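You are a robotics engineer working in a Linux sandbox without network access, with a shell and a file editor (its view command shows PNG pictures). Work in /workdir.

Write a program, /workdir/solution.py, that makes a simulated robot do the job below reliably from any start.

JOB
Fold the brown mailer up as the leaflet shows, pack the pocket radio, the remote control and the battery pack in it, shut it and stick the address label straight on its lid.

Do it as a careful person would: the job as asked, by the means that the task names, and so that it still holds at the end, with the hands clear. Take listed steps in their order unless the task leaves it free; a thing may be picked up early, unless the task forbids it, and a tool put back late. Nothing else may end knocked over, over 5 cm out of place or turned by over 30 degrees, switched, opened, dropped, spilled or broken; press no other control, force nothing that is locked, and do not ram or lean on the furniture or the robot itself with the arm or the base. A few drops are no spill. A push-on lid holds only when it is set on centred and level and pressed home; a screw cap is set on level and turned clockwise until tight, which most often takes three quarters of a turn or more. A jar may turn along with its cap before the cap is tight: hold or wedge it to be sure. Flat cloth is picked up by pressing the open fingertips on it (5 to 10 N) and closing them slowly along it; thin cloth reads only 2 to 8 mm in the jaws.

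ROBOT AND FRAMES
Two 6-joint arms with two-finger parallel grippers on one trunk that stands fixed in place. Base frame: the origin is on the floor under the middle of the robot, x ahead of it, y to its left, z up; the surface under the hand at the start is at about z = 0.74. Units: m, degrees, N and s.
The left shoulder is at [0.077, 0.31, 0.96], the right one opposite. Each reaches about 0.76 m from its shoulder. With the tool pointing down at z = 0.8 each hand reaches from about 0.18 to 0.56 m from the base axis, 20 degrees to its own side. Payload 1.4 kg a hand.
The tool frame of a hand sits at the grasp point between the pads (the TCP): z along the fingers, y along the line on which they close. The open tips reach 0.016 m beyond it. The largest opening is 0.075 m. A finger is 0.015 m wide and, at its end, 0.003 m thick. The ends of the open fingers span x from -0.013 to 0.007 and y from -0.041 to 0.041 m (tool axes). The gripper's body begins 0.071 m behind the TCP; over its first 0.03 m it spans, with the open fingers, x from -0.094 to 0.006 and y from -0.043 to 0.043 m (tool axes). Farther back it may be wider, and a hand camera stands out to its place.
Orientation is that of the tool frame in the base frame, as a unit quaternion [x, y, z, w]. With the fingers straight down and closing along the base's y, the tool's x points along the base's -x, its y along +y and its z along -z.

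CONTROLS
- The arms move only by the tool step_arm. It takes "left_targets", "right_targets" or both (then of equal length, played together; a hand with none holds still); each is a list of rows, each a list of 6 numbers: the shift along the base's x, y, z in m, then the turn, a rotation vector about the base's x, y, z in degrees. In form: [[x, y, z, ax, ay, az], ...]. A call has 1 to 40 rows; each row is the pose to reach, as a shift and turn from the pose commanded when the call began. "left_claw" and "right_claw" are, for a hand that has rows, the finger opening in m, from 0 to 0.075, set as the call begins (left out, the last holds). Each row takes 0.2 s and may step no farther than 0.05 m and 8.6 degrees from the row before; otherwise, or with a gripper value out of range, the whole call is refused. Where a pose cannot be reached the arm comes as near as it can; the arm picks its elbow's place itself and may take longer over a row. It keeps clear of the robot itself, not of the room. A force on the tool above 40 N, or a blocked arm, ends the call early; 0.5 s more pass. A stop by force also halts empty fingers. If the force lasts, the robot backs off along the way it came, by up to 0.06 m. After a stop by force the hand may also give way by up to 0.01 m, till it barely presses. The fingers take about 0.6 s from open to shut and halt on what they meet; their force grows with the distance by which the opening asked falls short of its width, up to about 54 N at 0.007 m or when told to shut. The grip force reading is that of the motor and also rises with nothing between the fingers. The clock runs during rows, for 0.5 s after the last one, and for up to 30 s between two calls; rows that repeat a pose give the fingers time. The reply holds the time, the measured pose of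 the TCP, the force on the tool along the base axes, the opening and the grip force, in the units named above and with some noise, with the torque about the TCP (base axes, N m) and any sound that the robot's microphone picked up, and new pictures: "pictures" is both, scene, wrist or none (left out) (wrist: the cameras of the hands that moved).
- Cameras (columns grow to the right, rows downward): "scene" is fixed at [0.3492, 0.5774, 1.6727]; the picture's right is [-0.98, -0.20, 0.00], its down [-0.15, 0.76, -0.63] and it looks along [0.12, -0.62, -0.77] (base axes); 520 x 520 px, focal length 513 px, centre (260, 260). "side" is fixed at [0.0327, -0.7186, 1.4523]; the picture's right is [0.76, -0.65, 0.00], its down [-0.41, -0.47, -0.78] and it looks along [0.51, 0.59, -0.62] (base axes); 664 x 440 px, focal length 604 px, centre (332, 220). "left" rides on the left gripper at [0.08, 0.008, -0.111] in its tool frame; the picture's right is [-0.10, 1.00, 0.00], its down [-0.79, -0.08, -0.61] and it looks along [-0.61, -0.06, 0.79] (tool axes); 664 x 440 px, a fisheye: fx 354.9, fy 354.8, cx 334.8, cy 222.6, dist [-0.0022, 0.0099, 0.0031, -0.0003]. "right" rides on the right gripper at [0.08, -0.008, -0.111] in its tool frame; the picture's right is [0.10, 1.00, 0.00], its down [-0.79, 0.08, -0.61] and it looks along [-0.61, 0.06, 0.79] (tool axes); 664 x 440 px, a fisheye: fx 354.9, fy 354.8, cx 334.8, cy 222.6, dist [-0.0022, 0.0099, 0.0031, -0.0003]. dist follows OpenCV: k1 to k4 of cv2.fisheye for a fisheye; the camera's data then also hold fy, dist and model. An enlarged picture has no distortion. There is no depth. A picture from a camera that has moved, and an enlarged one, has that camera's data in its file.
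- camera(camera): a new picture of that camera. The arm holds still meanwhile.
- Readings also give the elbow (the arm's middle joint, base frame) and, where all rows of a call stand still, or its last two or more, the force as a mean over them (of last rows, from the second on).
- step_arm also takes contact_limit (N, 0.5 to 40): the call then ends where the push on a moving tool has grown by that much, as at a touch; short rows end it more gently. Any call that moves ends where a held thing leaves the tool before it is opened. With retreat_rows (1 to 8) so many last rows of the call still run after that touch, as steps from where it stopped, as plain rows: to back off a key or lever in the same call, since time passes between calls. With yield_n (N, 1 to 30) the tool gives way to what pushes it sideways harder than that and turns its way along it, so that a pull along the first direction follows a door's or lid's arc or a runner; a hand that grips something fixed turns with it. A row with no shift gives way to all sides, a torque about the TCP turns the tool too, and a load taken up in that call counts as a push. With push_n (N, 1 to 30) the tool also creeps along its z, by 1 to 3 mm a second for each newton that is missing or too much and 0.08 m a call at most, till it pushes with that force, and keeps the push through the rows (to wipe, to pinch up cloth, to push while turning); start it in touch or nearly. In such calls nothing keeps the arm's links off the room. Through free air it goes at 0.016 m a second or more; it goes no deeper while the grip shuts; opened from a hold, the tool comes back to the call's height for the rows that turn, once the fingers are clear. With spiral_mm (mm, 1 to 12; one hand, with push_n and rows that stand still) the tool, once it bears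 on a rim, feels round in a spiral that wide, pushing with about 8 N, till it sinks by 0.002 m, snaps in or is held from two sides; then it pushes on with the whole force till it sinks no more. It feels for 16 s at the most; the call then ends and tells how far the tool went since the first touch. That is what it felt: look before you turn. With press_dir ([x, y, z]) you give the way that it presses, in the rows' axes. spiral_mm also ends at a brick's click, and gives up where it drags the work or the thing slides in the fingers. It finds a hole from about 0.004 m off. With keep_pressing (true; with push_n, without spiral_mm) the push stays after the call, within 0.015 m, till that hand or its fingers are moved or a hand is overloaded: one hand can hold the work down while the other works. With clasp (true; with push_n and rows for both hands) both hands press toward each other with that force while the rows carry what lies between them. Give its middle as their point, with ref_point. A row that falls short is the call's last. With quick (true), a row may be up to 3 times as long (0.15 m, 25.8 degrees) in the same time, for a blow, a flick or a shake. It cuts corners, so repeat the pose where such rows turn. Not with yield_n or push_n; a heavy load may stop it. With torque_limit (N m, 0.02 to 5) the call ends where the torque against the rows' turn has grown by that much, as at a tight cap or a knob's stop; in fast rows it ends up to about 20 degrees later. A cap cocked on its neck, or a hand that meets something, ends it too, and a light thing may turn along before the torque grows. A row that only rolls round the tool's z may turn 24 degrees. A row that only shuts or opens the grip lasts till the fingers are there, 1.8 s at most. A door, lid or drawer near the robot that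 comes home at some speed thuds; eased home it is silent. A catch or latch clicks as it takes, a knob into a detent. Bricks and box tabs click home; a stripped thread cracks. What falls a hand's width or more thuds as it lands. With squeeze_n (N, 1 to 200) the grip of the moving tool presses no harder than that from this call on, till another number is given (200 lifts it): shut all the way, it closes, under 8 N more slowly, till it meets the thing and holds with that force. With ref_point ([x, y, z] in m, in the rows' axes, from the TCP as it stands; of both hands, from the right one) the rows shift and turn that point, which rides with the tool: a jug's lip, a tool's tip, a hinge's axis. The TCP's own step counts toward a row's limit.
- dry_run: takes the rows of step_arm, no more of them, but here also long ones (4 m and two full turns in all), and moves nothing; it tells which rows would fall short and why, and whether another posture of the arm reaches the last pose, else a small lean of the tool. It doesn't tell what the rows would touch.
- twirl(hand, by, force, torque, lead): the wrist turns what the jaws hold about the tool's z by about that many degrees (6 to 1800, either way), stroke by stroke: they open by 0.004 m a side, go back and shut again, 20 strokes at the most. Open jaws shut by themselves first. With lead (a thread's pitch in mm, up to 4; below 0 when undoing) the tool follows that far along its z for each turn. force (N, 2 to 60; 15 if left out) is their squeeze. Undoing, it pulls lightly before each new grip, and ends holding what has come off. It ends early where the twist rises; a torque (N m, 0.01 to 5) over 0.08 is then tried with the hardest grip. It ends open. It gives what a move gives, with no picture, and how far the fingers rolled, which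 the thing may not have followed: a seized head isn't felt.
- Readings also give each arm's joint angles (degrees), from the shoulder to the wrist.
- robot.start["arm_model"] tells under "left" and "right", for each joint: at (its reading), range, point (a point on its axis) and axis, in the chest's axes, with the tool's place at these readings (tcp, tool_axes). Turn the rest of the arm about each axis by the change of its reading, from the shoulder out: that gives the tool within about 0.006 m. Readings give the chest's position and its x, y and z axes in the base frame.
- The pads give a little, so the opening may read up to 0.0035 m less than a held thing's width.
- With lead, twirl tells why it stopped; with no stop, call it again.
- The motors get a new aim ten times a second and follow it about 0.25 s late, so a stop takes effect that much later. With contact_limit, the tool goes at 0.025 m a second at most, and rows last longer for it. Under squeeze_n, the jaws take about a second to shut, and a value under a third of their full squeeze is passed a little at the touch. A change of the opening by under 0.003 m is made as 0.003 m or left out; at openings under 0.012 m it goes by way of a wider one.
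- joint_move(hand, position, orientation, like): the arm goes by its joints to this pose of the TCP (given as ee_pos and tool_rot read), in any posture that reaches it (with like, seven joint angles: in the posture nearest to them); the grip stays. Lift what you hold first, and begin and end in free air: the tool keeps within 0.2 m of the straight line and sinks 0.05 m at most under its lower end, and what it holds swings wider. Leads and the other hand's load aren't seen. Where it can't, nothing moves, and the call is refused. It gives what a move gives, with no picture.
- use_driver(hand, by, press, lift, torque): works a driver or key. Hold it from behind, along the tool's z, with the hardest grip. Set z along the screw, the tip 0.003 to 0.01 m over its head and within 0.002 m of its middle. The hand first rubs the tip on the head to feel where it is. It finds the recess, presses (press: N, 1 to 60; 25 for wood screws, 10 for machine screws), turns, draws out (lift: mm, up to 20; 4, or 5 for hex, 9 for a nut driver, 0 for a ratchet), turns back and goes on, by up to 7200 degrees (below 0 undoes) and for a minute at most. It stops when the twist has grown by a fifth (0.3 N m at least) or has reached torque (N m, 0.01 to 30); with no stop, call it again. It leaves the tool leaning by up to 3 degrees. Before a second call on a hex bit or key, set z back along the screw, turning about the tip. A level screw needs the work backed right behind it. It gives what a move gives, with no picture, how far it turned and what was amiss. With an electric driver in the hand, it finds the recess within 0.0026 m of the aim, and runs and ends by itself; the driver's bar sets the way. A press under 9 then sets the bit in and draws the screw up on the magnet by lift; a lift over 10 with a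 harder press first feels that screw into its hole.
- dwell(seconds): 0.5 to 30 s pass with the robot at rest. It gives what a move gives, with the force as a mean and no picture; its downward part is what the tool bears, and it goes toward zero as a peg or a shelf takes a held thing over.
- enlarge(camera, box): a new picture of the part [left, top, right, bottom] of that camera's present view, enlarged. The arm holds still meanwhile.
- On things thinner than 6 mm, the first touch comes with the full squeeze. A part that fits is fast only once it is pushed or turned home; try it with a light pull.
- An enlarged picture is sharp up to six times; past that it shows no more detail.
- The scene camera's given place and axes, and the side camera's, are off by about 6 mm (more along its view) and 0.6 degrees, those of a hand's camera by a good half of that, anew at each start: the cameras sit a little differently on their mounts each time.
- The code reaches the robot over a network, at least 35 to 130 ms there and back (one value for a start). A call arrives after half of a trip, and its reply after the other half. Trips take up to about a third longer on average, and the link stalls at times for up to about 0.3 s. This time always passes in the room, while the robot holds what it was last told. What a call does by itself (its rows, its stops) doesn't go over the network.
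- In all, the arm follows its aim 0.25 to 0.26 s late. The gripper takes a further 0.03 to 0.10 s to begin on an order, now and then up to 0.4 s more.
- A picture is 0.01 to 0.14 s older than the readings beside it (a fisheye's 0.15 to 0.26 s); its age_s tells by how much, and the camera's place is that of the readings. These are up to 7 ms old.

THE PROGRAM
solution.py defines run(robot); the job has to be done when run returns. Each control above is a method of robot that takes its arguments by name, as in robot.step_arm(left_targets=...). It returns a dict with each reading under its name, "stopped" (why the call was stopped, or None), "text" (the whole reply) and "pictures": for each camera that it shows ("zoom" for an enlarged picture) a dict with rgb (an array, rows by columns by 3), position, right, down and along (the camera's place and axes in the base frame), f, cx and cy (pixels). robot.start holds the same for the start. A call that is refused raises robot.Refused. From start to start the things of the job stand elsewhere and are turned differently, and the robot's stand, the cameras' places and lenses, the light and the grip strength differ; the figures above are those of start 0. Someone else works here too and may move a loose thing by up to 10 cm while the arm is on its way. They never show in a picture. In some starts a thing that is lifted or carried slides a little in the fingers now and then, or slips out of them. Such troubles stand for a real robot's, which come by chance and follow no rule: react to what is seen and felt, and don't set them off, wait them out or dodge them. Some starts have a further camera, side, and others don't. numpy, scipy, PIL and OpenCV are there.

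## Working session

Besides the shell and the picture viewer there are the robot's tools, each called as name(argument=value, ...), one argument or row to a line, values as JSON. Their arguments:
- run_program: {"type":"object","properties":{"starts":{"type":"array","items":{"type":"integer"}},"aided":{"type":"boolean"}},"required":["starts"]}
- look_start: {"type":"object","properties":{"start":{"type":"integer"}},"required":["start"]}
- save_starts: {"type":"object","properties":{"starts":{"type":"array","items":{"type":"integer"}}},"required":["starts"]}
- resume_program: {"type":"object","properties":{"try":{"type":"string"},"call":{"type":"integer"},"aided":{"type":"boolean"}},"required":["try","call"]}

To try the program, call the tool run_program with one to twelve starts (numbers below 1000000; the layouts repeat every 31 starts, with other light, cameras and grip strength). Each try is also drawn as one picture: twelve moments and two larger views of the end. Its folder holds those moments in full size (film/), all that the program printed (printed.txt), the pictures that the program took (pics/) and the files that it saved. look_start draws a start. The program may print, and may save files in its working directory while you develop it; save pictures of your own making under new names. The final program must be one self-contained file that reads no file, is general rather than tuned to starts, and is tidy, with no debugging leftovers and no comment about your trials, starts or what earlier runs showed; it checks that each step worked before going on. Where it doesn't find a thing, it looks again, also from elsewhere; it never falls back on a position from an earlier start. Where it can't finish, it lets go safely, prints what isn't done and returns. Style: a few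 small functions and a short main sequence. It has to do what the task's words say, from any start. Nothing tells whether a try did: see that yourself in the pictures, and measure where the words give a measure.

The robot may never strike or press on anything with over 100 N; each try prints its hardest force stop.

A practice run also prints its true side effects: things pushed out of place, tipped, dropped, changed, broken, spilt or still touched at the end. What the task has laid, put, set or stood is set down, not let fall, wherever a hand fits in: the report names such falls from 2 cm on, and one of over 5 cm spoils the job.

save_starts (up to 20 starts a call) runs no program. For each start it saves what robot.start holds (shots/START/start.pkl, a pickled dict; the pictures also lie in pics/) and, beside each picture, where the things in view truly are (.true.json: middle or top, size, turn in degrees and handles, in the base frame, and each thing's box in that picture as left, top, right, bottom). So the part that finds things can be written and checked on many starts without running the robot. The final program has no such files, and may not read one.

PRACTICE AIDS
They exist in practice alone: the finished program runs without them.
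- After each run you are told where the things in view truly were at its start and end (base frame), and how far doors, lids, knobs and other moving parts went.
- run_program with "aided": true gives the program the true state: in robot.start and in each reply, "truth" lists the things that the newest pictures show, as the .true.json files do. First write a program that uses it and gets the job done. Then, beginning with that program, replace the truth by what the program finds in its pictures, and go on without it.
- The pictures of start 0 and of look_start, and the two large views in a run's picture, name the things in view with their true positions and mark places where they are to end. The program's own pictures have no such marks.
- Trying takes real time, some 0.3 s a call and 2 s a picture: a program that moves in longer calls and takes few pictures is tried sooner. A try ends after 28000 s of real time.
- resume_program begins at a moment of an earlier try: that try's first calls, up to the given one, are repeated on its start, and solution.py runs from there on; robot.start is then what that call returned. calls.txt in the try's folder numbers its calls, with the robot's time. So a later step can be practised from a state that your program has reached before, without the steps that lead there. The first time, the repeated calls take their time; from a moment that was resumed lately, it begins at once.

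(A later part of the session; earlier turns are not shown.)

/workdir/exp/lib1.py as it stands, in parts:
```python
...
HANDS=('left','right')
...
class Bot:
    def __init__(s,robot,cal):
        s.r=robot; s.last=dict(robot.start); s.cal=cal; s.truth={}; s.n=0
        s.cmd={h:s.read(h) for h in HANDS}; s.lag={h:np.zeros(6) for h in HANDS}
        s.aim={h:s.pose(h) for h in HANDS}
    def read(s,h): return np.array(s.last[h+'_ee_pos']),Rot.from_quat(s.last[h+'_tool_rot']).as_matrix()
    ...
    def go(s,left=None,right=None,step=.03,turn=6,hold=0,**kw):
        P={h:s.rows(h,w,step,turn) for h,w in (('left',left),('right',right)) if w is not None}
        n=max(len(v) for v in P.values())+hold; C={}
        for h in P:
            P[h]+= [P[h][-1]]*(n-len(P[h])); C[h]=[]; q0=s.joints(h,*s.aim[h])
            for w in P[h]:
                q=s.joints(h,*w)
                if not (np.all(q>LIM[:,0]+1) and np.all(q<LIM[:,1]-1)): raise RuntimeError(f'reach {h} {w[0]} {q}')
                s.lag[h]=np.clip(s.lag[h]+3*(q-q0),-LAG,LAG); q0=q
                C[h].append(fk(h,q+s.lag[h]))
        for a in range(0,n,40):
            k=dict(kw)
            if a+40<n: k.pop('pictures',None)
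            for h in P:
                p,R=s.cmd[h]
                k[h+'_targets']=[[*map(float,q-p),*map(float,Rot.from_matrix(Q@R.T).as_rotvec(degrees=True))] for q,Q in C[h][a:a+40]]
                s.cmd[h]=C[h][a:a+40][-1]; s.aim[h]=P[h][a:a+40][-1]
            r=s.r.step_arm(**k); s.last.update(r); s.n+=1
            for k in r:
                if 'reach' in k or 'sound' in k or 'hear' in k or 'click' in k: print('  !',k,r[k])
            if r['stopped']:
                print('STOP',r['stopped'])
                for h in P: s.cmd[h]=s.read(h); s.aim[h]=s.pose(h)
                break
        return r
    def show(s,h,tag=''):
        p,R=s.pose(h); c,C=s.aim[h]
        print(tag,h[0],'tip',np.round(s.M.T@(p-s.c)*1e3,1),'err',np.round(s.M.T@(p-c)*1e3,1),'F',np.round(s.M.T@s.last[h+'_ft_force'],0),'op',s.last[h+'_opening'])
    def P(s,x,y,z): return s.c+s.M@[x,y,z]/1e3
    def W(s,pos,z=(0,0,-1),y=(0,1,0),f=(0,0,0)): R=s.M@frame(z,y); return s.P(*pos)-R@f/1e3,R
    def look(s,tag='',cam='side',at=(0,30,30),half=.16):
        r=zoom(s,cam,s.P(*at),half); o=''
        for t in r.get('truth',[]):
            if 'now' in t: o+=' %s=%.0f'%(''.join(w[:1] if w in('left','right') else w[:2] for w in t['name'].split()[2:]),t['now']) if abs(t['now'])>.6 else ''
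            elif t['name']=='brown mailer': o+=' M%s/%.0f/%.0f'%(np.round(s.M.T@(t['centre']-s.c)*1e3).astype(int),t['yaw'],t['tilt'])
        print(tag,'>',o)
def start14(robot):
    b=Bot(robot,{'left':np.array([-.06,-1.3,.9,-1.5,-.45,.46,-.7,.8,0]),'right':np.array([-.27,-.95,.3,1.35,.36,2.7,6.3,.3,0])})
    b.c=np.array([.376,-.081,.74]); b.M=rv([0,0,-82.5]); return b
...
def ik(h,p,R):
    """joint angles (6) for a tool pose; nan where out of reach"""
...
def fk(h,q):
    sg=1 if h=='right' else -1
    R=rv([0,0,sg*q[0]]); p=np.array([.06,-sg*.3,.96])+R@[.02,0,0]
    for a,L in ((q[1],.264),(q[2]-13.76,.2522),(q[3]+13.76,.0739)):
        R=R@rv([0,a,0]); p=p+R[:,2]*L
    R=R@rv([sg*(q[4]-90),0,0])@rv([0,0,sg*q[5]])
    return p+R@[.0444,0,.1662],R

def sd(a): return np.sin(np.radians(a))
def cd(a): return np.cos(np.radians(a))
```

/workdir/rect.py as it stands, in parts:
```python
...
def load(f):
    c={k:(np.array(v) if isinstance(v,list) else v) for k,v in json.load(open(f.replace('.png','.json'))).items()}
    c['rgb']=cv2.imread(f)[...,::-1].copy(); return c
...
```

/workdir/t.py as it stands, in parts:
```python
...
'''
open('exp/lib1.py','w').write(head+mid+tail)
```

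run_program(
  starts=[14],
  aided=true,
)

```text
start 14: the program ran to its end; ended at 46 s after 51 calls; force stops 0; side effects: ml box is still touched; picture: runs/008_start14/film.png
truly, at the start (base frame, m): brown mailer middle [0.376, -0.081, 0.741], turned -82.0 degrees; pocket radio middle [0.334, 0.216, 0.748], turned -82.0 degrees; brown mailer inside top [0.38, -0.08, 0.743], turned -82.0 degrees; remote control middle [0.462, 0.275, 0.748], turned -116.0 degrees; battery pack middle [0.545, 0.192, 0.748], turned -96.0 degrees; address label middle [0.449, -0.428, 0.815], turned -71.0 degrees; brown mailer front wall middle [0.289, -0.093, 0.741], turned to 0.0 degrees (shut 90.0, open 0.0); brown mailer right front ear middle [0.306, -0.21, 0.741], turned to -0.0 degrees (shut 90.0, open 0.0); brown mailer right outer wall middle [0.393, -0.212, 0.741], turned to -0.0 degrees (shut 90.0, open 0.0); brown mailer left front ear middle [0.274, 0.025, 0.741], turned to -0.0 degrees (shut 90.0, open 0.0); brown mailer right wall top middle [0.398, -0.249, 0.741], turned to 0.0 degrees (shut 90.0, open 0.0); brown mailer back wall middle [0.463, -0.069, 0.741], turned to -0.0 degrees (shut 90.0, open 0.0); brown mailer left outer wall middle [0.358, 0.05, 0.741], turned to -0.0 degrees (shut 90.0, open 0.0); brown mailer right back ear middle [0.477, -0.187, 0.741], turned to 0.0 degrees (shut 90.0, open 0.0); brown mailer right inner wall middle [0.403, -0.286, 0.741], turned to 0.0 degrees (shut 90.0, open 0.0); brown mailer left wall top middle [0.353, 0.087, 0.741], turned to 0.0 degrees (shut 90.0, open 0.0)
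truly, at the end (base frame, m): brown mailer middle [0.381, -0.087, 0.741], turned -82.0 degrees; pocket radio middle [0.334, 0.216, 0.748], turned -82.0 degrees; brown mailer inside top [0.385, -0.087, 0.743], turned -82.0 degrees; remote control middle [0.462, 0.275, 0.748], turned -116.0 degrees; battery pack middle [0.545, 0.192, 0.748], turned -96.0 degrees; address label middle [0.449, -0.428, 0.815], turned -72.0 degrees; brown mailer right inner wall middle [0.409, -0.292, 0.742], turned to -0.0 degrees (shut 90.0, open 0.0); brown mailer left outer wall middle [0.363, 0.044, 0.741], turned to 0.0 degrees (shut 90.0, open 0.0); brown mailer front wall middle [0.294, -0.099, 0.742], turned to 0.0 degrees (shut 90.0, open 0.0); brown mailer right wall top middle [0.404, -0.255, 0.741], turned to 0.0 degrees (shut 90.0, open 0.0); brown mailer back wall middle [0.468, -0.075, 0.741], turned to 0.0 degrees (shut 90.0, open 0.0); label feeder middle [0.485, -0.416, 0.777], turned -72.0 degrees; brown mailer left front ear middle [0.279, 0.019, 0.742], turned to 0.0 degrees (shut 90.0, open 0.0); brown mailer left back ear middle [0.45, 0.042, 0.742], turned to 0.0 degrees (shut 90.0, open 0.0); brown mailer left wall top middle [0.358, 0.081, 0.742], turned to -0.0 degrees (shut 90.0, open 0.0); brown mailer right outer wall middle [0.399, -0.218, 0.741], turned to 0.0 degrees (shut 90.0, open 0.0)
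truly, parts that move: brown mailer front wall turns from 90 (shut) to 0 (open) degrees: 0 at the start, 0 to 0 on the way, 0 at the end; brown mailer right front ear turns from 90 (shut) to 0 (open) degrees: -0 at the start, -0 to -0 on the way, -0 at the end; brown mailer right outer wall turns from 90 (shut) to 0 (open) degrees: -0 at the start, -0 to -0 on the way, 0 at the end; brown mailer left front ear turns from 90 (shut) to 0 (open) degrees: -0 at the start, -0 to -0 on the way, 0 at the end; brown mailer right wall top turns from 90 (shut) to 0 (open) degrees: 0 at the start, 0 to 0 on the way, 0 at the end; brown mailer back wall turns from 90 (shut) to 0 (open) degrees: -0 at the start, -0 to -0 on the way, 0 at the end; brown mailer left outer wall turns from 90 (shut) to 0 (open) degrees: -0 at the start, -0 to -0 on the way, 0 at the end; brown mailer right back ear turns from 90 (shut) to 0 (open) degrees: 0 at the start, 0 to 0 on the way, 0 at the end
(15, 40) r tip [232.    3.1  27.3] err [-0.7  3.1 24.2] F [-0. -2. 15.] op 0.0395
 r tip [223.2   7.6  19.5] err [ 2.5  7.6 16.4] F [2. 0. 5.] op 0.0398
 r tip [214.9   6.   12.8] err [2.2 6.  9.6] F [ 1. -0.  1.] op 0.04
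 r tip [210.7   0.3  13.3] err [-0.   0.3  4.1] F [1. 1. 0.] op 0.04
 >  M[5 3 1]/-82/0
 r tip [209.3  -2.3  16.9] err [-0.4 -2.3 -0.3] F [-1. -0. -2.] op 0.04
 >  M[5 3 1]/-82/0
 r tip [201.8   0.6  30.2] err [-0.9  0.6  0. ] F [-0.  1. -2.] op 0.04
 >  M[5 3 1]/-82/0
 >  M[5 3 1]/-82/0
(35, 40) r tip [231.    2.1  56. ] err [-4.6  2.1 46.5] F [ 1. -4. 22.] op 0.0392
 r tip [229.1   3.8  56. ] err [ 5.5  3.8 46.5] F [ 6. -4. 19.] op 0.0392
 r tip [225.3   6.4  53. ] err [ 9.7  6.4 43.5] F [ 7. -4. 18.] op 0.0395
 r tip [220.1   7.8  49.8] err [ 6.5  7.8 34.4] F [ 5. -2. 14.] op 0.0395
 >  M[5 3 1]/-82/0
 r tip [220.    7.8  50.3] err [ 7.4  7.8 26.9] F [ 3. -1. 10.] op 0.0395
 >  M[5 3 1]/-82/0
 r tip [203.5  -0.2  44.6] err [-2.1 -0.2  8.1] F [ 1. -1.  1.] op 0.0398
 >  M[5 3 1]/-82/0
 >  M[5 3 1]/-82/0
(50, 40) r tip [224.2   2.3  74.6] err [-14.9   2.3  61.3] F [-1. -6. 20.] op 0.0386
 r tip [221.    4.1  73.7] err [-6.2  4.1 60.4] F [ 4. -2. 18.] op 0.0389
 r tip [219.6   5.2  72.5] err [ 0.4  5.2 59.2] F [ 7. -2. 18.] op 0.0389
 r tip [219.2   5.2  72.3] err [ 2.   5.2 52.9] F [ 7. -3. 17.] op 0.0392
 >  M[5 3 1]/-82/0
 r tip [219.    5.2  71.8] err [ 2.9  5.2 44.5] F [ 7. -1. 14.] op 0.0392
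 >  M[5 3 1]/-82/0
 r tip [218.8   4.1  70.9] err [ 9.6  4.1 30.6] F [ 8. -1. 10.] op 0.0395
 >  M[6 3 1]/-82/0
 >  M[7 4 1]/-82/0
(25, 0) r tip [251.2   2.2  34.7] err [-0.8  2.2 36.7] F [ 1. -4. 19.] op 0.0
 r tip [238.9  10.   26.1] err [-1.1 10.  28.1] F [-1. -3. 11.] op 0.0
 r tip [231.1  12.6  19.8] err [-0.9 12.6 21.8] F [ 0. -2. 10.] op 0.0
 r tip [229.1  10.7  19.6] err [-0.9 10.7 15.6] F [2. 1. 3.] op 0.0
 >  M[7 4 1]/-82/0
 r tip [227.3   6.4  20.4] err [-1.7  6.4  8.4] F [0. 0. 1.] op 0.0
 >  M[7 4 1]/-82/0
 r tip [218.2  -0.7  25.7] err [-3.8 -0.7  0.7] F [ 3.  4. -1.] op 0.0
 >  M[7 4 1]/-82/0
 >  M[7 4 1]/-82/0
```

```bash
cd /workdir; python3 - <<'E'
s=open('exp/lib1.py').read()
s=s.replace("s.last.update(r); s.n+=1","s.last.update(r); s.n+=1; s.log.append((dict(s.cmd),{k:v for k,v in r.items() if k!='pictures'}))").replace("s.truth={};","s.log=[];")
open('exp/lib1.py','w').write(s)
E
cat > exp/e4.py <<'E'
def run(robot):
    b=start14(robot); W=b.W
    HL=dict(z=(-.3,.2,-.85),y=(.5,.85,0))
    b.go(right=[W((40,0,150),**HL)],left=[W((-262,0,150),y=(-1,0,0))],right_claw=0,left_claw=.04)
    b.go(right=[W((40,0,20),**HL)]); b.go(right=[W((40,0,-8),**HL)]); b.show('right')
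    for a,op in ((15,40),(35,40),(50,40),(25,0)):
        H=dict(z=(sd(a),0,-cd(a)),y=(-1,0,0),f=(0,op/2,0))
        b.go(left=[W((-255,0,40),**H)],left_claw=op/1e3); b.go(left=[W((-252,0,-2),**H)],step=.01); b.show('left',(a,op))
        for x,z in ((240,-2),(232,-2),(230,4),(229,12),(222,25)):
            b.go(left=[W((-x,0,z),**H)],step=.004); b.show('left')
            if z!=-2: b.look(at=(-200,0,10),half=.08,cam='scene')
        b.go(left=[W((-255,0,40),**H)]); b.look(at=(-200,0,10),half=.08,cam='scene')
    pickle.dump(b.log,open('log.pkl','wb'))
E
cat exp/lib1.py exp/e4.py > solution.py
```

```text
(no output)
```

run_program(
  starts=[14],
  aided=true,
)

```text
start 14: the program crashed; ended at 0 s after 0 calls; force stops 0; side effects: none; picture: runs/009_start14/film.png
truly, at the start (base frame, m): brown mailer middle [0.376, -0.081, 0.741], turned -82.0 degrees; pocket radio middle [0.334, 0.216, 0.748], turned -82.0 degrees; brown mailer inside top [0.38, -0.08, 0.743], turned -82.0 degrees; remote control middle [0.462, 0.275, 0.748], turned -116.0 degrees; battery pack middle [0.545, 0.192, 0.748], turned -96.0 degrees; address label middle [0.449, -0.428, 0.815], turned -71.0 degrees; brown mailer front wall middle [0.289, -0.093, 0.741], turned to 0.0 degrees (shut 90.0, open 0.0); brown mailer right front ear middle [0.306, -0.21, 0.741], turned to -0.0 degrees (shut 90.0, open 0.0); brown mailer right outer wall middle [0.393, -0.212, 0.741], turned to -0.0 degrees (shut 90.0, open 0.0); brown mailer left front ear middle [0.274, 0.025, 0.741], turned to -0.0 degrees (shut 90.0, open 0.0); brown mailer right wall top middle [0.398, -0.249, 0.741], turned to 0.0 degrees (shut 90.0, open 0.0); brown mailer back wall middle [0.463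, -0.069, 0.741], turned to -0.0 degrees (shut 90.0, open 0.0); brown mailer left outer wall middle [0.358, 0.05, 0.741], turned to -0.0 degrees (shut 90.0, open 0.0); brown mailer right back ear middle [0.477, -0.187, 0.741], turned to 0.0 degrees (shut 90.0, open 0.0); brown mailer right inner wall middle [0.403, -0.286, 0.741], turned to 0.0 degrees (shut 90.0, open 0.0); brown mailer left wall top middle [0.353, 0.087, 0.741], turned to 0.0 degrees (shut 90.0, open 0.0)
truly, at the end (base frame, m): brown mailer middle [0.376, -0.081, 0.741], turned -82.0 degrees; pocket radio middle [0.334, 0.216, 0.748], turned -82.0 degrees; brown mailer inside top [0.38, -0.08, 0.743], turned -82.0 degrees; remote control middle [0.462, 0.275, 0.748], turned -116.0 degrees; battery pack middle [0.545, 0.192, 0.748], turned -96.0 degrees; address label middle [0.449, -0.428, 0.815], turned -71.0 degrees; brown mailer front wall middle [0.289, -0.093, 0.741], turned to 0.0 degrees (shut 90.0, open 0.0); brown mailer right front ear middle [0.306, -0.21, 0.741], turned to -0.0 degrees (shut 90.0, open 0.0); brown mailer right outer wall middle [0.393, -0.212, 0.741], turned to -0.0 degrees (shut 90.0, open 0.0); brown mailer left front ear middle [0.274, 0.025, 0.741], turned to -0.0 degrees (shut 90.0, open 0.0); brown mailer right wall top middle [0.398, -0.249, 0.741], turned to 0.0 degrees (shut 90.0, open 0.0); brown mailer back wall middle [0.463, -0.069, 0.741], turned to -0.0 degrees (shut 90.0, open 0.0); brown mailer left outer wall middle [0.358, 0.05, 0.741], turned to -0.0 degrees (shut 90.0, open 0.0); brown mailer right back ear middle [0.477, -0.187, 0.741], turned to 0.0 degrees (shut 90.0, open 0.0); brown mailer right inner wall middle [0.403, -0.286, 0.741],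 turned to 0.0 degrees (shut 90.0, open 0.0); brown mailer left wall top middle [0.353, 0.087, 0.741], turned to 0.0 degrees (shut 90.0, open 0.0)
truly, parts that move: brown mailer front wall turns from 90 (shut) to 0 (open) degrees: 0 at the start, 0 to 0 on the way, 0 at the end; brown mailer right front ear turns from 90 (shut) to 0 (open) degrees: -0 at the start, -0 to -0 on the way, -0 at the end; brown mailer right outer wall turns from 90 (shut) to 0 (open) degrees: -0 at the start, -0 to -0 on the way, -0 at the end; brown mailer left front ear turns from 90 (shut) to 0 (open) degrees: -0 at the start, -0 to -0 on the way, -0 at the end; brown mailer right wall top turns from 90 (shut) to 0 (open) degrees: 0 at the start, 0 to 0 on the way, 0 at the end; brown mailer back wall turns from 90 (shut) to 0 (open) degrees: -0 at the start, -0 to -0 on the way, -0 at the end; brown mailer left outer wall turns from 90 (shut) to 0 (open) degrees: -0 at the start, -0 to -0 on the way, -0 at the end; brown mailer right back ear turns from 90 (shut) to 0 (open) degrees: 0 at the start, 0 to 0 on the way, 0 at the end
Traceback (most recent call last):
  File "solution.py", line 116, in run
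    b.go(right=[W((40,0,150),**HL)],left=[W((-262,0,150),y=(-1,0,0))],right_claw=0,left_claw=.04)
    ~~~~^^^^^^^^^^^^^^^^^^^^^^^^^^^^^^^^^^^^^^^^^^^^^^^^^^^^^^^^^^^^^^^^^^^^^^^^^^^^^^^^^^^^^^^^^
  File "solution.py", line 43, in go
    if not (np.all(q>LIM[:,0]+1) and np.all(q<LIM[:,1]-1)): raise RuntimeError(f'reach {h} {w[0]} {q}')
                                                            ^^^^^^^^^^^^^^^^^^^^^^^^^^^^^^^^^^^^^^^^^^^
RuntimeError: reach right [ 0.3776 -0.1208  0.8941] [ 15.914    3.9159 124.8121  35.7332  72.5194 122.3712]
```

```bash
cd /workdir; cat > dry.py <<'E'
"""offline dry run of solution.py with an ideal arm (reach / row-size check)"""
import sys,pickle,runpy,io,contextlib,numpy as np,os
from scipy.spatial.transform import Rotation as Rot
class R:
    Refused=RuntimeError
    def __init__(s,n):
        s.start=pickle.load(open(f'/workdir/shots/{n}/start.pkl','rb')); s.st={k:v for k,v in s.start.items() if k!='pictures'}; s.n=0
    def step_arm(s,**k):
        s.n+=1
        for h in('left','right'):
            if h+'_targets' in k:
                T=np.array([[0]*6]+k[h+'_targets']); d=np.linalg.norm(np.diff(T[:,:3],axis=0),axis=1).max()
                r=Rot.from_rotvec(T[:,3:],degrees=True); a=np.degrees((r[1:]*r[:-1].inv()).magnitude()).max()
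                assert d<=.05 and a<=8.6,(d,a)
                s.st[h+'_ee_pos']=np.array(s.st[h+'_ee_pos'])+T[-1,:3]; s.st[h+'_tool_rot']=(r[-1]*Rot.from_quat(s.st[h+'_tool_rot'])).as_quat()
        return dict(s.st,pictures=s.start['pictures'])
    def __getattr__(s,n):
        def f(**k): s.n+=1; return dict(s.st,pictures=dict(s.start['pictures'],zoom=s.start['pictures']['side']))
        return f
os.makedirs('/tmp/dry',exist_ok=True); os.chdir('/tmp/dry')
r=R(sys.argv[1] if len(sys.argv)>1 else 14)
with contextlib.redirect_stdout(io.StringIO()): runpy.run_path('/workdir/solution.py')['run'](r)
print('dry ok',r.n,'calls')
E
cat > mk <<'E'
#!/bin/bash
cd /workdir; cat exp/lib1.py exp/$1.py > solution.py; python3 dry.py ${2:-14} 2>&1 | tail -4 | cut -c1-250
E
chmod +x mk; sed -i 's/y=(0,1,0),f=/y=(-1,0,0),f=/' exp/lib1.py; sed -i 's/HL=dict(z=(-.3,.2,-.85),y=(.5,.85,0))/HL=dict(z=(-.1,.1,-.85),y=(-1,0,0))/' exp/e4.py; ./mk e4
```

```text
dry ok 51 calls
```

run_program(
  starts=[14],
  aided=true,
)

```text
start 14: the program ran to its end; ended at 44 s after 51 calls; force stops 0; side effects: ml box is still touched; picture: runs/010_start14/film.png
truly, at the start (base frame, m): brown mailer middle [0.376, -0.081, 0.741], turned -82.0 degrees; pocket radio middle [0.334, 0.216, 0.748], turned -82.0 degrees; brown mailer inside top [0.38, -0.08, 0.743], turned -82.0 degrees; remote control middle [0.462, 0.275, 0.748], turned -116.0 degrees; battery pack middle [0.545, 0.192, 0.748], turned -96.0 degrees; address label middle [0.449, -0.428, 0.815], turned -71.0 degrees; brown mailer front wall middle [0.289, -0.093, 0.741], turned to 0.0 degrees (shut 90.0, open 0.0); brown mailer right front ear middle [0.306, -0.21, 0.741], turned to -0.0 degrees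 (shut 90.0, open 0.0); brown mailer right outer wall middle [0.393, -0.212, 0.741], turned to -0.0 degrees (shut 90.0, open 0.0); brown mailer left front ear middle [0.274, 0.025, 0.741], turned to -0.0 degrees (shut 90.0, open 0.0); brown mailer right wall top middle [0.398, -0.249, 0.741], turned to 0.0 degrees (shut 90.0, open 0.0); brown mailer back wall middle [0.463, -0.069, 0.741], turned to -0.0 degrees (shut 90.0, open 0.0); brown mailer left outer wall middle [0.358, 0.05, 0.741], turned to -0.0 degrees (shut 90.0, open 0.0); brown mailer right back ear middle [0.477, -0.187, 0.741], turned to 0.0 degrees (shut 90.0, open 0.0); brown mailer right inner wall middle [0.403, -0.286, 0.741], turned to 0.0 degrees (shut 90.0, open 0.0); brown mailer left wall top middle [0.353, 0.087, 0.741], turned to 0.0 degrees (shut 90.0, open 0.0)
truly, at the end (base frame, m): brown mailer middle [0.376, -0.083, 0.741], turned -82.0 degrees; pocket radio middle [0.336, 0.202, 0.748], turned -83.0 degrees; brown mailer inside top [0.38, -0.083, 0.743], turned -82.0 degrees; remote control middle [0.462, 0.275, 0.748], turned -116.0 degrees; battery pack middle [0.545, 0.192, 0.748], turned -96.0 degrees; address label middle [0.449, -0.428, 0.815], turned -71.0 degrees; brown mailer left inner wall middle [0.349, 0.122, 0.741], turned to 0.0 degrees (shut 90.0, open 0.0); brown mailer right outer wall middle [0.394, -0.215, 0.741], turned to 0.0 degrees (shut 90.0, open 0.0); brown mailer back wall middle [0.464, -0.071, 0.741], turned to 0.0 degrees (shut 90.0, open 0.0); brown mailer front wall middle [0.289, -0.095, 0.742], turned to 0.1 degrees (shut 90.0, open 0.0); brown mailer left wall top middle [0.354, 0.085, 0.742], turned to -0.0 degrees (shut 90.0, open 0.0);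 brown mailer right back ear middle [0.478, -0.189, 0.742], turned to 0.0 degrees (shut 90.0, open 0.0); brown mailer right front ear middle [0.307, -0.213, 0.742], turned to 0.0 degrees (shut 90.0, open 0.0); brown mailer right wall top middle [0.399, -0.252, 0.742], turned to -0.0 degrees (shut 90.0, open 0.0); brown mailer left outer wall middle [0.359, 0.048, 0.741], turned to 0.0 degrees (shut 90.0, open 0.0); brown mailer right inner wall middle [0.404, -0.288, 0.742], turned to -0.0 degrees (shut 90.0, open 0.0)
truly, parts that move: brown mailer front wall turns from 90 (shut) to 0 (open) degrees: 0 at the start, 0 to 0.1 on the way, 0.1 at the end; brown mailer right front ear turns from 90 (shut) to 0 (open) degrees: -0 at the start, -0 to -0 on the way, 0 at the end; brown mailer right outer wall turns from 90 (shut) to 0 (open) degrees: -0 at the start, -0 to -0 on the way, 0 at the end; brown mailer left front ear turns from 90 (shut) to 0 (open) degrees: -0 at the start, -0 to -0 on the way, -0 at the end; brown mailer right wall top turns from 90 (shut) to 0 (open) degrees: 0 at the start, 0 to 0 on the way, -0 at the end; brown mailer back wall turns from 90 (shut) to 0 (open) degrees: -0 at the start, -0 to -0 on the way, 0 at the end; brown mailer left outer wall turns from 90 (shut) to 0 (open) degrees: -0 at the start, -0 to -0 on the way, 0 at the end; brown mailer right back ear turns from 90 (shut) to 0 (open) degrees: 0 at the start, 0 to 0 on the way, 0 at the end
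 r tip [39.   1.6  4. ] err [-1.   1.6 12. ] F [ 1. -3. 10.] op 0.0
(15, 40) l tip [-234.9   -0.3   19.9] err [-2.2 -0.3 16.7] F [-4. -3. 16.] op 0.0398
 l tip [-225.5    0.7   20. ] err [-4.8  0.7 16.8] F [-5. -3. 14.] op 0.04
 l tip [-221.7    0.5   19.9] err [-9.1  0.5 16.7] F [-7. -2. 15.] op 0.04
 l tip [-219.9    0.5   20.7] err [-9.2  0.5 11.5] F [-4. -2.  5.] op 0.04
 >  M[0 0 1]/-82/0
 l tip [-211.6    4.    21.3] err [-2.   4.   4.1] F [-1. -1. -0.] op 0.04
 >  M[0 0 1]/-82/0
 l tip [-206.4    1.2   28.9] err [-3.7  1.2 -1.3] F [ 0.  0. -2.] op 0.04
 >  M[0 0 1]/-82/0
 >  M[0 0 1]/-82/0
(35, 40) l tip [-237.4   -0.2   27.3] err [-1.8 -0.2 17.8] F [-9. -3. 17.] op 0.0398
 l tip [-225.1    2.7   27.8] err [-1.5  2.7 18.3] F [-8. -2. 15.] op 0.0398
 l tip [-209.2    4.8   16.9] err [6.4 4.8 7.5] F [-0. -1.  4.] op 0.0398
 l tip [-211.5    3.4   19. ] err [2.1 3.4 3.6] F [-0.  2. -2.] op 0.04
 >  M[1 0 1]/-82/0
 l tip [-211.5    1.9   25. ] err [1.1 1.9 1.6] F [-1.  2. -2.] op 0.04
 >  M[1 0 1]/-82/0
 l tip [-205.6   -1.3   37.1] err [-0.  -1.3  0.7] F [-1.  0. -2.] op 0.04
 >  M[1 0 1]/-82/0
 >  M[1 0 1]/-82/0
(50, 40) l tip [-233.2   -0.6   32.2] err [ 5.9 -0.6 18.9] F [-4. -2. 12.] op 0.0395
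 l tip [-219.9    0.4   30.6] err [ 7.2  0.4 17.3] F [-3. -1.  9.] op 0.0395
 l tip [-214.     1.3   28.1] err [ 5.1  1.3 14.8] F [-2. -0.  8.] op 0.0398
 l tip [-214.     1.4   28.4] err [3.1 1.4 9.1] F [-2.  2.  1.] op 0.0398
 >  M[1 0 1]/-82/0
 l tip [-216.2   -2.3   28.2] err [-0.1 -2.3  0.9] F [-0.  2. -1.] op 0.04
 >  M[1 0 1]/-82/0
 l tip [-209.    -3.3   40.1] err [ 0.2 -3.3 -0.2] F [-1.  2. -3.] op 0.04
 >  M[1 0 1]/-82/0
 >  M[1 0 1]/-82/0
(25, 0) l tip [-253.3   -0.7   14.8] err [-1.3 -0.7 16.8] F [-6. -3. 17.] op 0.0
 l tip [-246.4    0.5   14.9] err [-6.4  0.5 16.9] F [-10.  -2.  17.] op 0.0
 l tip [-228.     2.9    5. ] err [4.  2.9 7. ] F [-0.  1.  2.] op 0.0
 l tip [-228.5    1.6    5. ] err [1.5 1.6 1. ] F [-1.  3. -2.] op 0.0
 >  M[2 0 1]/-82/0
 l tip [-228.     1.4   12.9] err [1.  1.4 0.9] F [ 1.  0. -3.] op 0.0
 >  M[2 0 1]/-82/0
 l tip [-222.    -1.    25.2] err [ 0.  -1.   0.2] F [-1.  0. -2.] op 0.0
 >  M[2 0 1]/-82/0
 >  M[2 0 1]/-82/0
```

```bash
cd /workdir; cat > exp/e4.py <<'E'
def run(robot):
    b=start14(robot); W=b.W
    HL=dict(z=(-.1,.1,-.85),y=(-1,0,0))
    b.go(right=[W((60,0,150),**HL)],left=[W((-160,80,150),z=(.3,.2,-1))],right_claw=0,left_claw=.04)
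    b.go(right=[W((60,0,20),**HL)]); b.go(right=[W((60,0,-8),**HL)]); b.show('right')
    for a,op in ((15,40),(35,40),(50,40),(25,0)):
        H=dict(z=(sd(a),0,-cd(a)),y=(-1,0,0),f=(0,op/2,0))
        b.go(left=[W((-160,80,40),**H)],left_claw=op/1e3); b.go(left=[W((-157,80,-2),**H)],step=.01); b.show('left',(a,op))
        for x,z in ((145,-2),(137,-2),(135,4),(134,12),(127,25)):
            b.go(left=[W((-x,80,z),**H)],step=.004); b.show('left')
            if z!=-2: b.look(at=(-130,80,10),half=.08,cam='scene')
        b.go(left=[W((-160,80,40),**H)]); b.look(at=(-130,80,10),half=.08,cam='scene')
    pickle.dump(b.log,open('log.pkl','wb'))
E
./mk e4
```

```text
dry ok 51 calls
```

run_program(
  starts=[14],
  aided=true,
)

```text
start 14: the program ran to its end; ended at 45 s after 51 calls; force stops 0; side effects: ml box is still touched; picture: runs/011_start14/film.png
truly, at the start (base frame, m): brown mailer middle [0.376, -0.081, 0.741], turned -82.0 degrees; pocket radio middle [0.334, 0.216, 0.748], turned -82.0 degrees; brown mailer inside top [0.38, -0.08, 0.743], turned -82.0 degrees; remote control middle [0.462, 0.275, 0.748], turned -116.0 degrees; battery pack middle [0.545, 0.192, 0.748], turned -96.0 degrees; address label middle [0.449, -0.428, 0.815], turned -71.0 degrees; brown mailer front wall middle [0.289, -0.093, 0.741], turned to 0.0 degrees (shut 90.0, open 0.0); brown mailer right front ear middle [0.306, -0.21, 0.741], turned to -0.0 degrees (shut 90.0, open 0.0); brown mailer right outer wall middle [0.393, -0.212, 0.741], turned to -0.0 degrees (shut 90.0, open 0.0); brown mailer left front ear middle [0.274, 0.025, 0.741], turned to -0.0 degrees (shut 90.0, open 0.0); brown mailer right wall top middle [0.398, -0.249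, 0.741], turned to 0.0 degrees (shut 90.0, open 0.0); brown mailer back wall middle [0.463, -0.069, 0.741], turned to -0.0 degrees (shut 90.0, open 0.0); brown mailer left outer wall middle [0.358, 0.05, 0.741], turned to -0.0 degrees (shut 90.0, open 0.0); brown mailer right back ear middle [0.477, -0.187, 0.741], turned to 0.0 degrees (shut 90.0, open 0.0); brown mailer right inner wall middle [0.403, -0.286, 0.741], turned to 0.0 degrees (shut 90.0, open 0.0); brown mailer left wall top middle [0.353, 0.087, 0.741], turned to 0.0 degrees (shut 90.0, open 0.0)
truly, at the end (base frame, m): brown mailer middle [0.376, -0.081, 0.741], turned -82.0 degrees; pocket radio middle [0.334, 0.216, 0.748], turned -82.0 degrees; brown mailer inside top [0.38, -0.08, 0.743], turned -82.0 degrees; remote control middle [0.462, 0.275, 0.748], turned -116.0 degrees; battery pack middle [0.545, 0.192, 0.748], turned -96.0 degrees; address label middle [0.449, -0.428, 0.815], turned -71.0 degrees; brown mailer left back ear middle [0.446, 0.048, 0.742], turned to -0.0 degrees (shut 90.0, open 0.0); brown mailer right outer wall middle [0.393, -0.212, 0.742], turned to 0.0 degrees (shut 90.0, open 0.0); brown mailer left wall top middle [0.354, 0.087, 0.742], turned to -0.0 degrees (shut 90.0, open 0.0); brown mailer left outer wall middle [0.359, 0.05, 0.741], turned to 0.0 degrees (shut 90.0, open 0.0); brown mailer left inner wall middle [0.349, 0.124, 0.742], turned to -0.0 degrees (shut 90.0, open 0.0); brown mailer right front ear middle [0.306, -0.21, 0.742], turned to 0.0 degrees (shut 90.0, open 0.0); brown mailer right back ear middle [0.477, -0.187, 0.742], turned to 0.0 degrees (shut 90.0, open 0.0); brown mailer front wall middle [0.289, -0.092, 0.742], turned to 0.0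 degrees (shut 90.0, open 0.0); brown mailer back wall middle [0.463, -0.069, 0.741], turned to 0.0 degrees (shut 90.0, open 0.0); brown mailer right wall top middle [0.398, -0.249, 0.742], turned to -0.0 degrees (shut 90.0, open 0.0)
truly, parts that move: brown mailer front wall turns from 90 (shut) to 0 (open) degrees: 0 at the start, 0 to 0 on the way, 0 at the end; brown mailer right front ear turns from 90 (shut) to 0 (open) degrees: -0 at the start, -0 to -0 on the way, 0 at the end; brown mailer right outer wall turns from 90 (shut) to 0 (open) degrees: -0 at the start, -0 to -0 on the way, 0 at the end; brown mailer left front ear turns from 90 (shut) to 0 (open) degrees: -0 at the start, -0 to -0 on the way, -0 at the end; brown mailer right wall top turns from 90 (shut) to 0 (open) degrees: 0 at the start, 0 to 0 on the way, -0 at the end; brown mailer back wall turns from 90 (shut) to 0 (open) degrees: -0 at the start, -0 to -0 on the way, 0 at the end; brown mailer left outer wall turns from 90 (shut) to 0 (open) degrees: -0 at the start, -0 to -0 on the way, 0 at the end; brown mailer right back ear turns from 90 (shut) to 0 (open) degrees: 0 at the start, 0 to 0 on the way, 0 at the end
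 r tip [58.8  1.   3.7] err [-1.2  1.  11.7] F [ 1. -3.  9.] op 0.0
(15, 40) l tip [-139.7   80.3    4.6] err [-2.1  0.3  1.5] F [-1. -2.  4.] op 0.04
 l tip [-129.5   80.4    4.7] err [-3.8  0.4  1.5] F [-3. -3.  2.] op 0.04
 l tip [-123.5   80.7    4.5] err [-5.8  0.7  1.3] F [-4. -3.  1.] op 0.04
 l tip [-123.1   80.9    8. ] err [-7.4  0.9 -1.2] F [ 1.  6. -2.] op 0.04
 >  M[0 0 1]/-82/0 lbaea=3
 l tip [-119.6   80.    13.6] err [-4.9 -0.  -3.5] F [-1. -1. -1.] op 0.04
 >  M[0 0 1]/-82/0 lbaea=1
 l tip [-111.6   80.8   26.4] err [-3.9  0.8 -3.8] F [-0. -1. -2.] op 0.04
 >  M[0 0 1]/-82/0 lbaea=1
 >  M[0 0 1]/-82/0 lbaea=1
(35, 40) l tip [-141.6   80.3   12. ] err [-1.   0.3  2.6] F [-0.  2.  3.] op 0.04
 l tip [-128.9   81.4   12. ] err [-0.3  1.4  2.6] F [-1. -3.  1.] op 0.04
 l tip [-126.    82.6   12. ] err [-5.4  2.6  2.5] F [-5. -3.  4.] op 0.04
 l tip [-125.8   82.2   12.2] err [-7.2  2.2 -3.3] F [-3.  0. -1.] op 0.04
 >  M[0 0 1]/-82/0 lbaea=1
 l tip [-123.4   80.3   17.7] err [-5.8  0.3 -5.7] F [ 0.  1. -2.] op 0.04
 >  M[0 0 1]/-82/0
 l tip [-113.7   80.3   32.7] err [-3.1  0.3 -3.7] F [ 1.  2. -3.] op 0.04
 >  M[0 0 1]/-82/0
 >  M[0 0 1]/-82/0
(50, 40) l tip [-144.3   78.5   16.2] err [-0.1 -1.5  2.9] F [-1. -3.  4.] op 0.04
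 l tip [-136.1   81.6   16.4] err [-3.9  1.6  3.1] F [-2. -3.  3.] op 0.04
 l tip [-128.8   82.5   16.3] err [-4.7  2.5  3. ] F [-5. -3.  4.] op 0.04
 l tip [-128.6   80.5   16.5] err [-6.4  0.5 -2.8] F [-2. -0. -1.] op 0.04
 >  M[0 0 1]/-82/0
 l tip [-124.2   79.7   24.3] err [-3.1 -0.3 -3. ] F [ 1.  0. -2.] op 0.04
 >  M[0 0 1]/-82/0
 l tip [-114.    80.1   38.3] err [ 0.1  0.1 -2.1] F [-0. -1. -3.] op 0.04
 >  M[0 0 1]/-82/0
 >  M[0 0 1]/-82/0
(25, 0) l tip [-157.7   79.8   -0.6] err [-0.7 -0.2  1.4] F [-2.  1.  4.] op 0.0
 l tip [-146.6   80.    -0.2] err [-1.6 -0.   1.8] F [-2. -3.  1.] op 0.0
 l tip [-144.    79.7   -0.5] err [-7.  -0.3  1.5] F [-3. -1.  3.] op 0.0
 l tip [-142.2   79.1    2.4] err [-7.2 -0.9 -1.6] F [ 1.  3. -1.] op 0.0
 >  M[0 0 1]/-82/0
 l tip [-137.3   80.1    9.1] err [-3.3  0.1 -2.9] F [-0.  1. -2.] op 0.0
 >  M[0 0 1]/-82/0
 l tip [-130.3   79.9   22.4] err [-3.3 -0.1 -2.6] F [-0.  0. -2.] op 0.0
 >  M[0 0 1]/-82/0
 >  M[0 0 1]/-82/0
```

```bash
cd /workdir; cat >> exp/lib1.py <<'E'
def jac(h,q):
    p,R=fk(h,q); J=np.zeros((6,6))
    for j in range(6):
        a,A=fk(h,q+np.eye(6)[j]*.01); J[:3,j]=(a-p)/np.radians(.01); J[3:,j]=Rot.from_matrix(A@R.T).as_rotvec()/np.radians(.01)
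    return J
E
cat > t.py <<'E'
exec(open('exp/lib1.py').read())
for h in HANDS:
    E=[];T=[]
    for f in ('010','011'):
        for c,r in pickle.load(open(f'runs/{f}_start14/log.pkl','rb')):
            q=ik(h,r[h+'_ee_pos'],Rot.from_quat(r[h+'_tool_rot']).as_matrix())
            E.append(np.radians(q-ik(h,*c[h]))); T.append(jac(h,q).T@np.r_[r[h+'_ft_force'],r[h+'_wrist_torque']])
    E=np.array(E);T=np.array(T)
    for j in range(6):
        k=np.polyfit(E[:,j],T[:,j],1); print(h,j,np.round(k,2),'res',np.round(np.std(T[:,j]-np.polyval(k,E[:,j])),3),'range deg',np.round(np.degrees([E[:,j].min(),E[:,j].max()]),1))
E
python3 t.py
```

```text
left 0 [47.67 -0.02] res 0.403 range deg [-1.8  0.6]
left 1 [51.7  -0.03] res 0.588 range deg [-3.6  1.3]
left 2 [44.24 -0.05] res 0.675 range deg [-0.9  0.8]
left 3 [18.11  0.03] res 0.484 range deg [-1.1  5.3]
left 4 [12.02  0.04] res 0.24 range deg [-3.9  1. ]
left 5 [ 9.35 -0.02] res 0.079 range deg [-0.9  1. ]
right 0 [17.44 -0.23] res 0.19 range deg [-0.1  0.3]
right 1 [86.36  0.31] res 0.273 range deg [-2.4 -0.4]
right 2 [32.24 -0.46] res 0.263 range deg [-1.2  0.2]
right 3 [16.25 -0.18] res 0.154 range deg [-0.2  2.7]
right 4 [11.52 -0.11] res 0.091 range deg [-0.3  0.4]
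right 5 [2.64 0.01] res 0.03 range deg [0.2 0.5]
```

```bash
cd /workdir; cat > exp/e4.py <<'E'
def run(robot):
    b=start14(robot); W=b.W
    HL=dict(z=(-.1,.1,-.85),y=(-1,0,0))
    b.go(right=[W((60,0,150),**HL)],left=[W((-160,80,150),z=(.3,.2,-1))],right_claw=0,left_claw=.04)
    b.go(right=[W((60,0,20),**HL)]); b.go(right=[W((60,0,-16),**HL)]); b.show('right')
    for a,op in ((10,40),(30,40),(0,0),(25,0)):
        H=dict(z=(sd(a),0,-cd(a)),y=(-1,0,0),f=(0,op/2,0))
        b.go(left=[W((-160,80,40),**H)],left_claw=op/1e3); b.go(left=[W((-157,80,-2),**H)],step=.01); b.show('left',(a,op))
        for x,z in ((125,-2),(123,4),(121,10),(117,18),(110,30)):
            b.go(left=[W((-x,80,z),**H)],step=.004); b.show('left')
            if z!=-2: b.look(at=(-130,80,10),half=.08,cam='scene')
        b.go(left=[W((-160,80,40),**H)]); b.look(at=(-130,80,10),half=.08,cam='scene')
    pickle.dump(b.log,open('log.pkl','wb'))
E
./mk e4
```

```text
dry ok 55 calls
```

run_program(
  starts=[14],
  aided=true,
)

```text
start 14: the program ran to its end; ended at 50 s after 55 calls; force stops 1, the hardest at 40 N; side effects: none; picture: runs/012_start14/film.png
truly, at the start (base frame, m): brown mailer middle [0.376, -0.081, 0.741], turned -82.0 degrees; pocket radio middle [0.334, 0.216, 0.748], turned -82.0 degrees; brown mailer inside top [0.38, -0.08, 0.743], turned -82.0 degrees; remote control middle [0.462, 0.275, 0.748], turned -116.0 degrees; battery pack middle [0.545, 0.192, 0.748], turned -96.0 degrees; address label middle [0.449, -0.428, 0.815], turned -71.0 degrees; brown mailer front wall middle [0.289, -0.093, 0.741], turned to 0.0 degrees (shut 90.0, open 0.0); brown mailer right front ear middle [0.306, -0.21, 0.741], turned to -0.0 degrees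 (shut 90.0, open 0.0); brown mailer right outer wall middle [0.393, -0.212, 0.741], turned to -0.0 degrees (shut 90.0, open 0.0); brown mailer left front ear middle [0.274, 0.025, 0.741], turned to -0.0 degrees (shut 90.0, open 0.0); brown mailer right wall top middle [0.398, -0.249, 0.741], turned to 0.0 degrees (shut 90.0, open 0.0); brown mailer back wall middle [0.463, -0.069, 0.741], turned to -0.0 degrees (shut 90.0, open 0.0); brown mailer left outer wall middle [0.358, 0.05, 0.741], turned to -0.0 degrees (shut 90.0, open 0.0); brown mailer right back ear middle [0.477, -0.187, 0.741], turned to 0.0 degrees (shut 90.0, open 0.0); brown mailer right inner wall middle [0.403, -0.286, 0.741], turned to 0.0 degrees (shut 90.0, open 0.0); brown mailer left wall top middle [0.353, 0.087, 0.741], turned to 0.0 degrees (shut 90.0, open 0.0)
truly, at the end (base frame, m): brown mailer middle [0.377, -0.099, 0.742], turned -83.0 degrees; pocket radio middle [0.334, 0.216, 0.748], turned -82.0 degrees; brown mailer inside top [0.381, -0.099, 0.743], turned -83.0 degrees; remote control middle [0.462, 0.275, 0.748], turned -116.0 degrees; battery pack middle [0.545, 0.192, 0.748], turned -96.0 degrees; address label middle [0.449, -0.428, 0.815], turned -71.0 degrees; brown mailer left back ear middle [0.448, 0.03, 0.742], turned to 0.2 degrees (shut 90.0, open 0.0); brown mailer right outer wall middle [0.394, -0.231, 0.742], turned to 0.0 degrees (shut 90.0, open 0.0); brown mailer left inner wall middle [0.35, 0.106, 0.742], turned to -0.0 degrees (shut 90.0, open 0.0); brown mailer left wall top middle [0.355, 0.069, 0.742], turned to -0.0 degrees (shut 90.0, open 0.0); brown mailer back wall middle [0.464, -0.088, 0.742], turned to -0.0 degrees (shut 90.0, open 0.0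); brown mailer front wall middle [0.29, -0.111, 0.742], turned to 0.0 degrees (shut 90.0, open 0.0); brown mailer left outer wall middle [0.36, 0.032, 0.742], turned to 0.0 degrees (shut 90.0, open 0.0); brown mailer right back ear middle [0.478, -0.206, 0.742], turned to 0.0 degrees (shut 90.0, open 0.0); brown mailer right front ear middle [0.306, -0.228, 0.742], turned to 0.0 degrees (shut 90.0, open 0.0); brown mailer right wall top middle [0.399, -0.268, 0.742], turned to -0.0 degrees (shut 90.0, open 0.0)
truly, parts that move: brown mailer front wall turns from 90 (shut) to 0 (open) degrees: 0 at the start, 0 to 0 on the way, 0 at the end; brown mailer right front ear turns from 90 (shut) to 0 (open) degrees: -0 at the start, -0 to -0 on the way, 0 at the end; brown mailer right outer wall turns from 90 (shut) to 0 (open) degrees: -0 at the start, -0 to -0 on the way, 0 at the end; brown mailer left front ear turns from 90 (shut) to 0 (open) degrees: -0 at the start, -0 to -0 on the way, -0 at the end; brown mailer right wall top turns from 90 (shut) to 0 (open) degrees: 0 at the start, 0 to 0 on the way, -0 at the end; brown mailer back wall turns from 90 (shut) to 0 (open) degrees: -0 at the start, -0 to -0 on the way, -0 at the end; brown mailer left outer wall turns from 90 (shut) to 0 (open) degrees: -0 at the start, -0 to -0 on the way, 0 at the end; brown mailer right back ear turns from 90 (shut) to 0 (open) degrees: 0 at the start, 0 to 0 on the way, 0 at the end
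STOP stopped in row 2 (right hand): the force on the tool passed its limit at 40 N (the readings are from after the stop); the commanded pose is now the measured one
 r tip [59.2  1.7  6.1] err [0. 0. 0.] F [ 0.  0. -1.] op 0.0
(10, 40) l tip [-141.2   77.4    2.5] err [-3.9 -2.6  1. ] F [-4. -5.  2.] op 0.04
 l tip [-110.4   77.     2.9] err [-5.1 -3.   1.5] F [-5. -6.  1.] op 0.04
 l tip [-106.    77.     7.3] err [-2.7 -3.  -0.2] F [ 2.  4. -1.] op 0.04
 >  M[14 -1  2]/-83/0
 l tip [-106.2   75.6   11.6] err [-4.9 -4.4 -1.9] F [-0. -0. -1.] op 0.04
 >  M[14 -1  2]/-83/0
 l tip [-101.    76.8   20.2] err [-3.7 -3.2 -1.3] F [ 0.  2. -2.] op 0.04
 >  M[14 -1  2]/-83/0
 l tip [-94.7  77.2  31.2] err [-4.4 -2.8 -2.2] F [-0.  1. -1.] op 0.04
 >  M[14 -1  2]/-83/0
 >  M[14 -1  2]/-83/0
(30, 40) l tip [-142.    77.7   10.1] err [-2.3 -2.3  2.1] F [-1. -0.  3.] op 0.04
 l tip [-110.9   75.7   10.1] err [-3.2 -4.3  2.1] F [-3. -6.  3.] op 0.04
 l tip [-108.3   77.8   14.4] err [-2.7 -2.2  0.4] F [-1. -0. -1.] op 0.04
 >  M[15 -1  2]/-83/0
 l tip [-106.8   77.9   19.3] err [-3.1 -2.1 -0.7] F [-0. -1. -1.] op 0.04
 >  M[15 -1  2]/-83/0
 l tip [-101.9   77.2   26.8] err [-2.2 -2.8 -1.2] F [-1. -0. -1.] op 0.04
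 >  M[15 -1  2]/-83/0
 l tip [-95.6  76.1  38.8] err [-2.9 -3.9 -1.2] F [ 0.  1. -1.] op 0.04
 >  M[15 -1  2]/-83/0
 >  M[15 -1  2]/-83/0
(0, 0) l tip [-159.4   76.8   -1.1] err [-2.4 -3.2  0.9] F [-1.  0.  2.] op 0.0
 l tip [-127.8   76.6    0. ] err [-2.8 -3.4  2. ] F [-4. -3.  1.] op 0.0
 l tip [-126.8   75.9    4.6] err [-3.8 -4.1  0.6] F [-1. -2. -1.] op 0.0
 >  M[18 -1  2]/-83/0
 l tip [-124.5   77.1    8.4] err [-3.5 -2.9 -1.6] F [ 0.  2. -1.] op 0.0
 >  M[18 -1  2]/-83/0
 l tip [-120.7   77.5   18. ] err [-3.7 -2.5  0. ] F [-1.  0. -1.] op 0.0
 >  M[18 -1  2]/-83/0
 l tip [-112.4   77.3   32.5] err [-2.4 -2.7  2.5] F [-5. -6.  0.] op 0.0
 >  M[18 -1  2]/-83/0
 >  M[18 -1  2]/-83/0
(25, 0) l tip [-159.6   77.9   -0.5] err [-2.6 -2.1  1.5] F [-1. -1.  3.] op 0.0
 l tip [-126.9   76.9    0.1] err [-1.9 -3.1  2.1] F [-2. -2.  2.] op 0.0
 l tip [-125.7   78.5    4.2] err [-2.7 -1.5  0.2] F [ 2.  4. -2.] op 0.0
 >  M[18 -1  2]/-83/0
 l tip [-123.7   77.9   10.1] err [-2.7 -2.1  0.1] F [ 0.  2. -2.] op 0.0
 >  M[18 -1  2]/-83/0
 l tip [-120.3   77.    17.4] err [-3.3 -3.  -0.6] F [-1.  0. -2.] op 0.0
 >  M[18 -1  2]/-83/0
 l tip [-113.4   76.1   30. ] err [-3.4 -3.9 -0. ] F [-1.  1. -2.] op 0.0
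 >  M[18 -1  2]/-83/0
 >  M[18 -1  2]/-83/0
```

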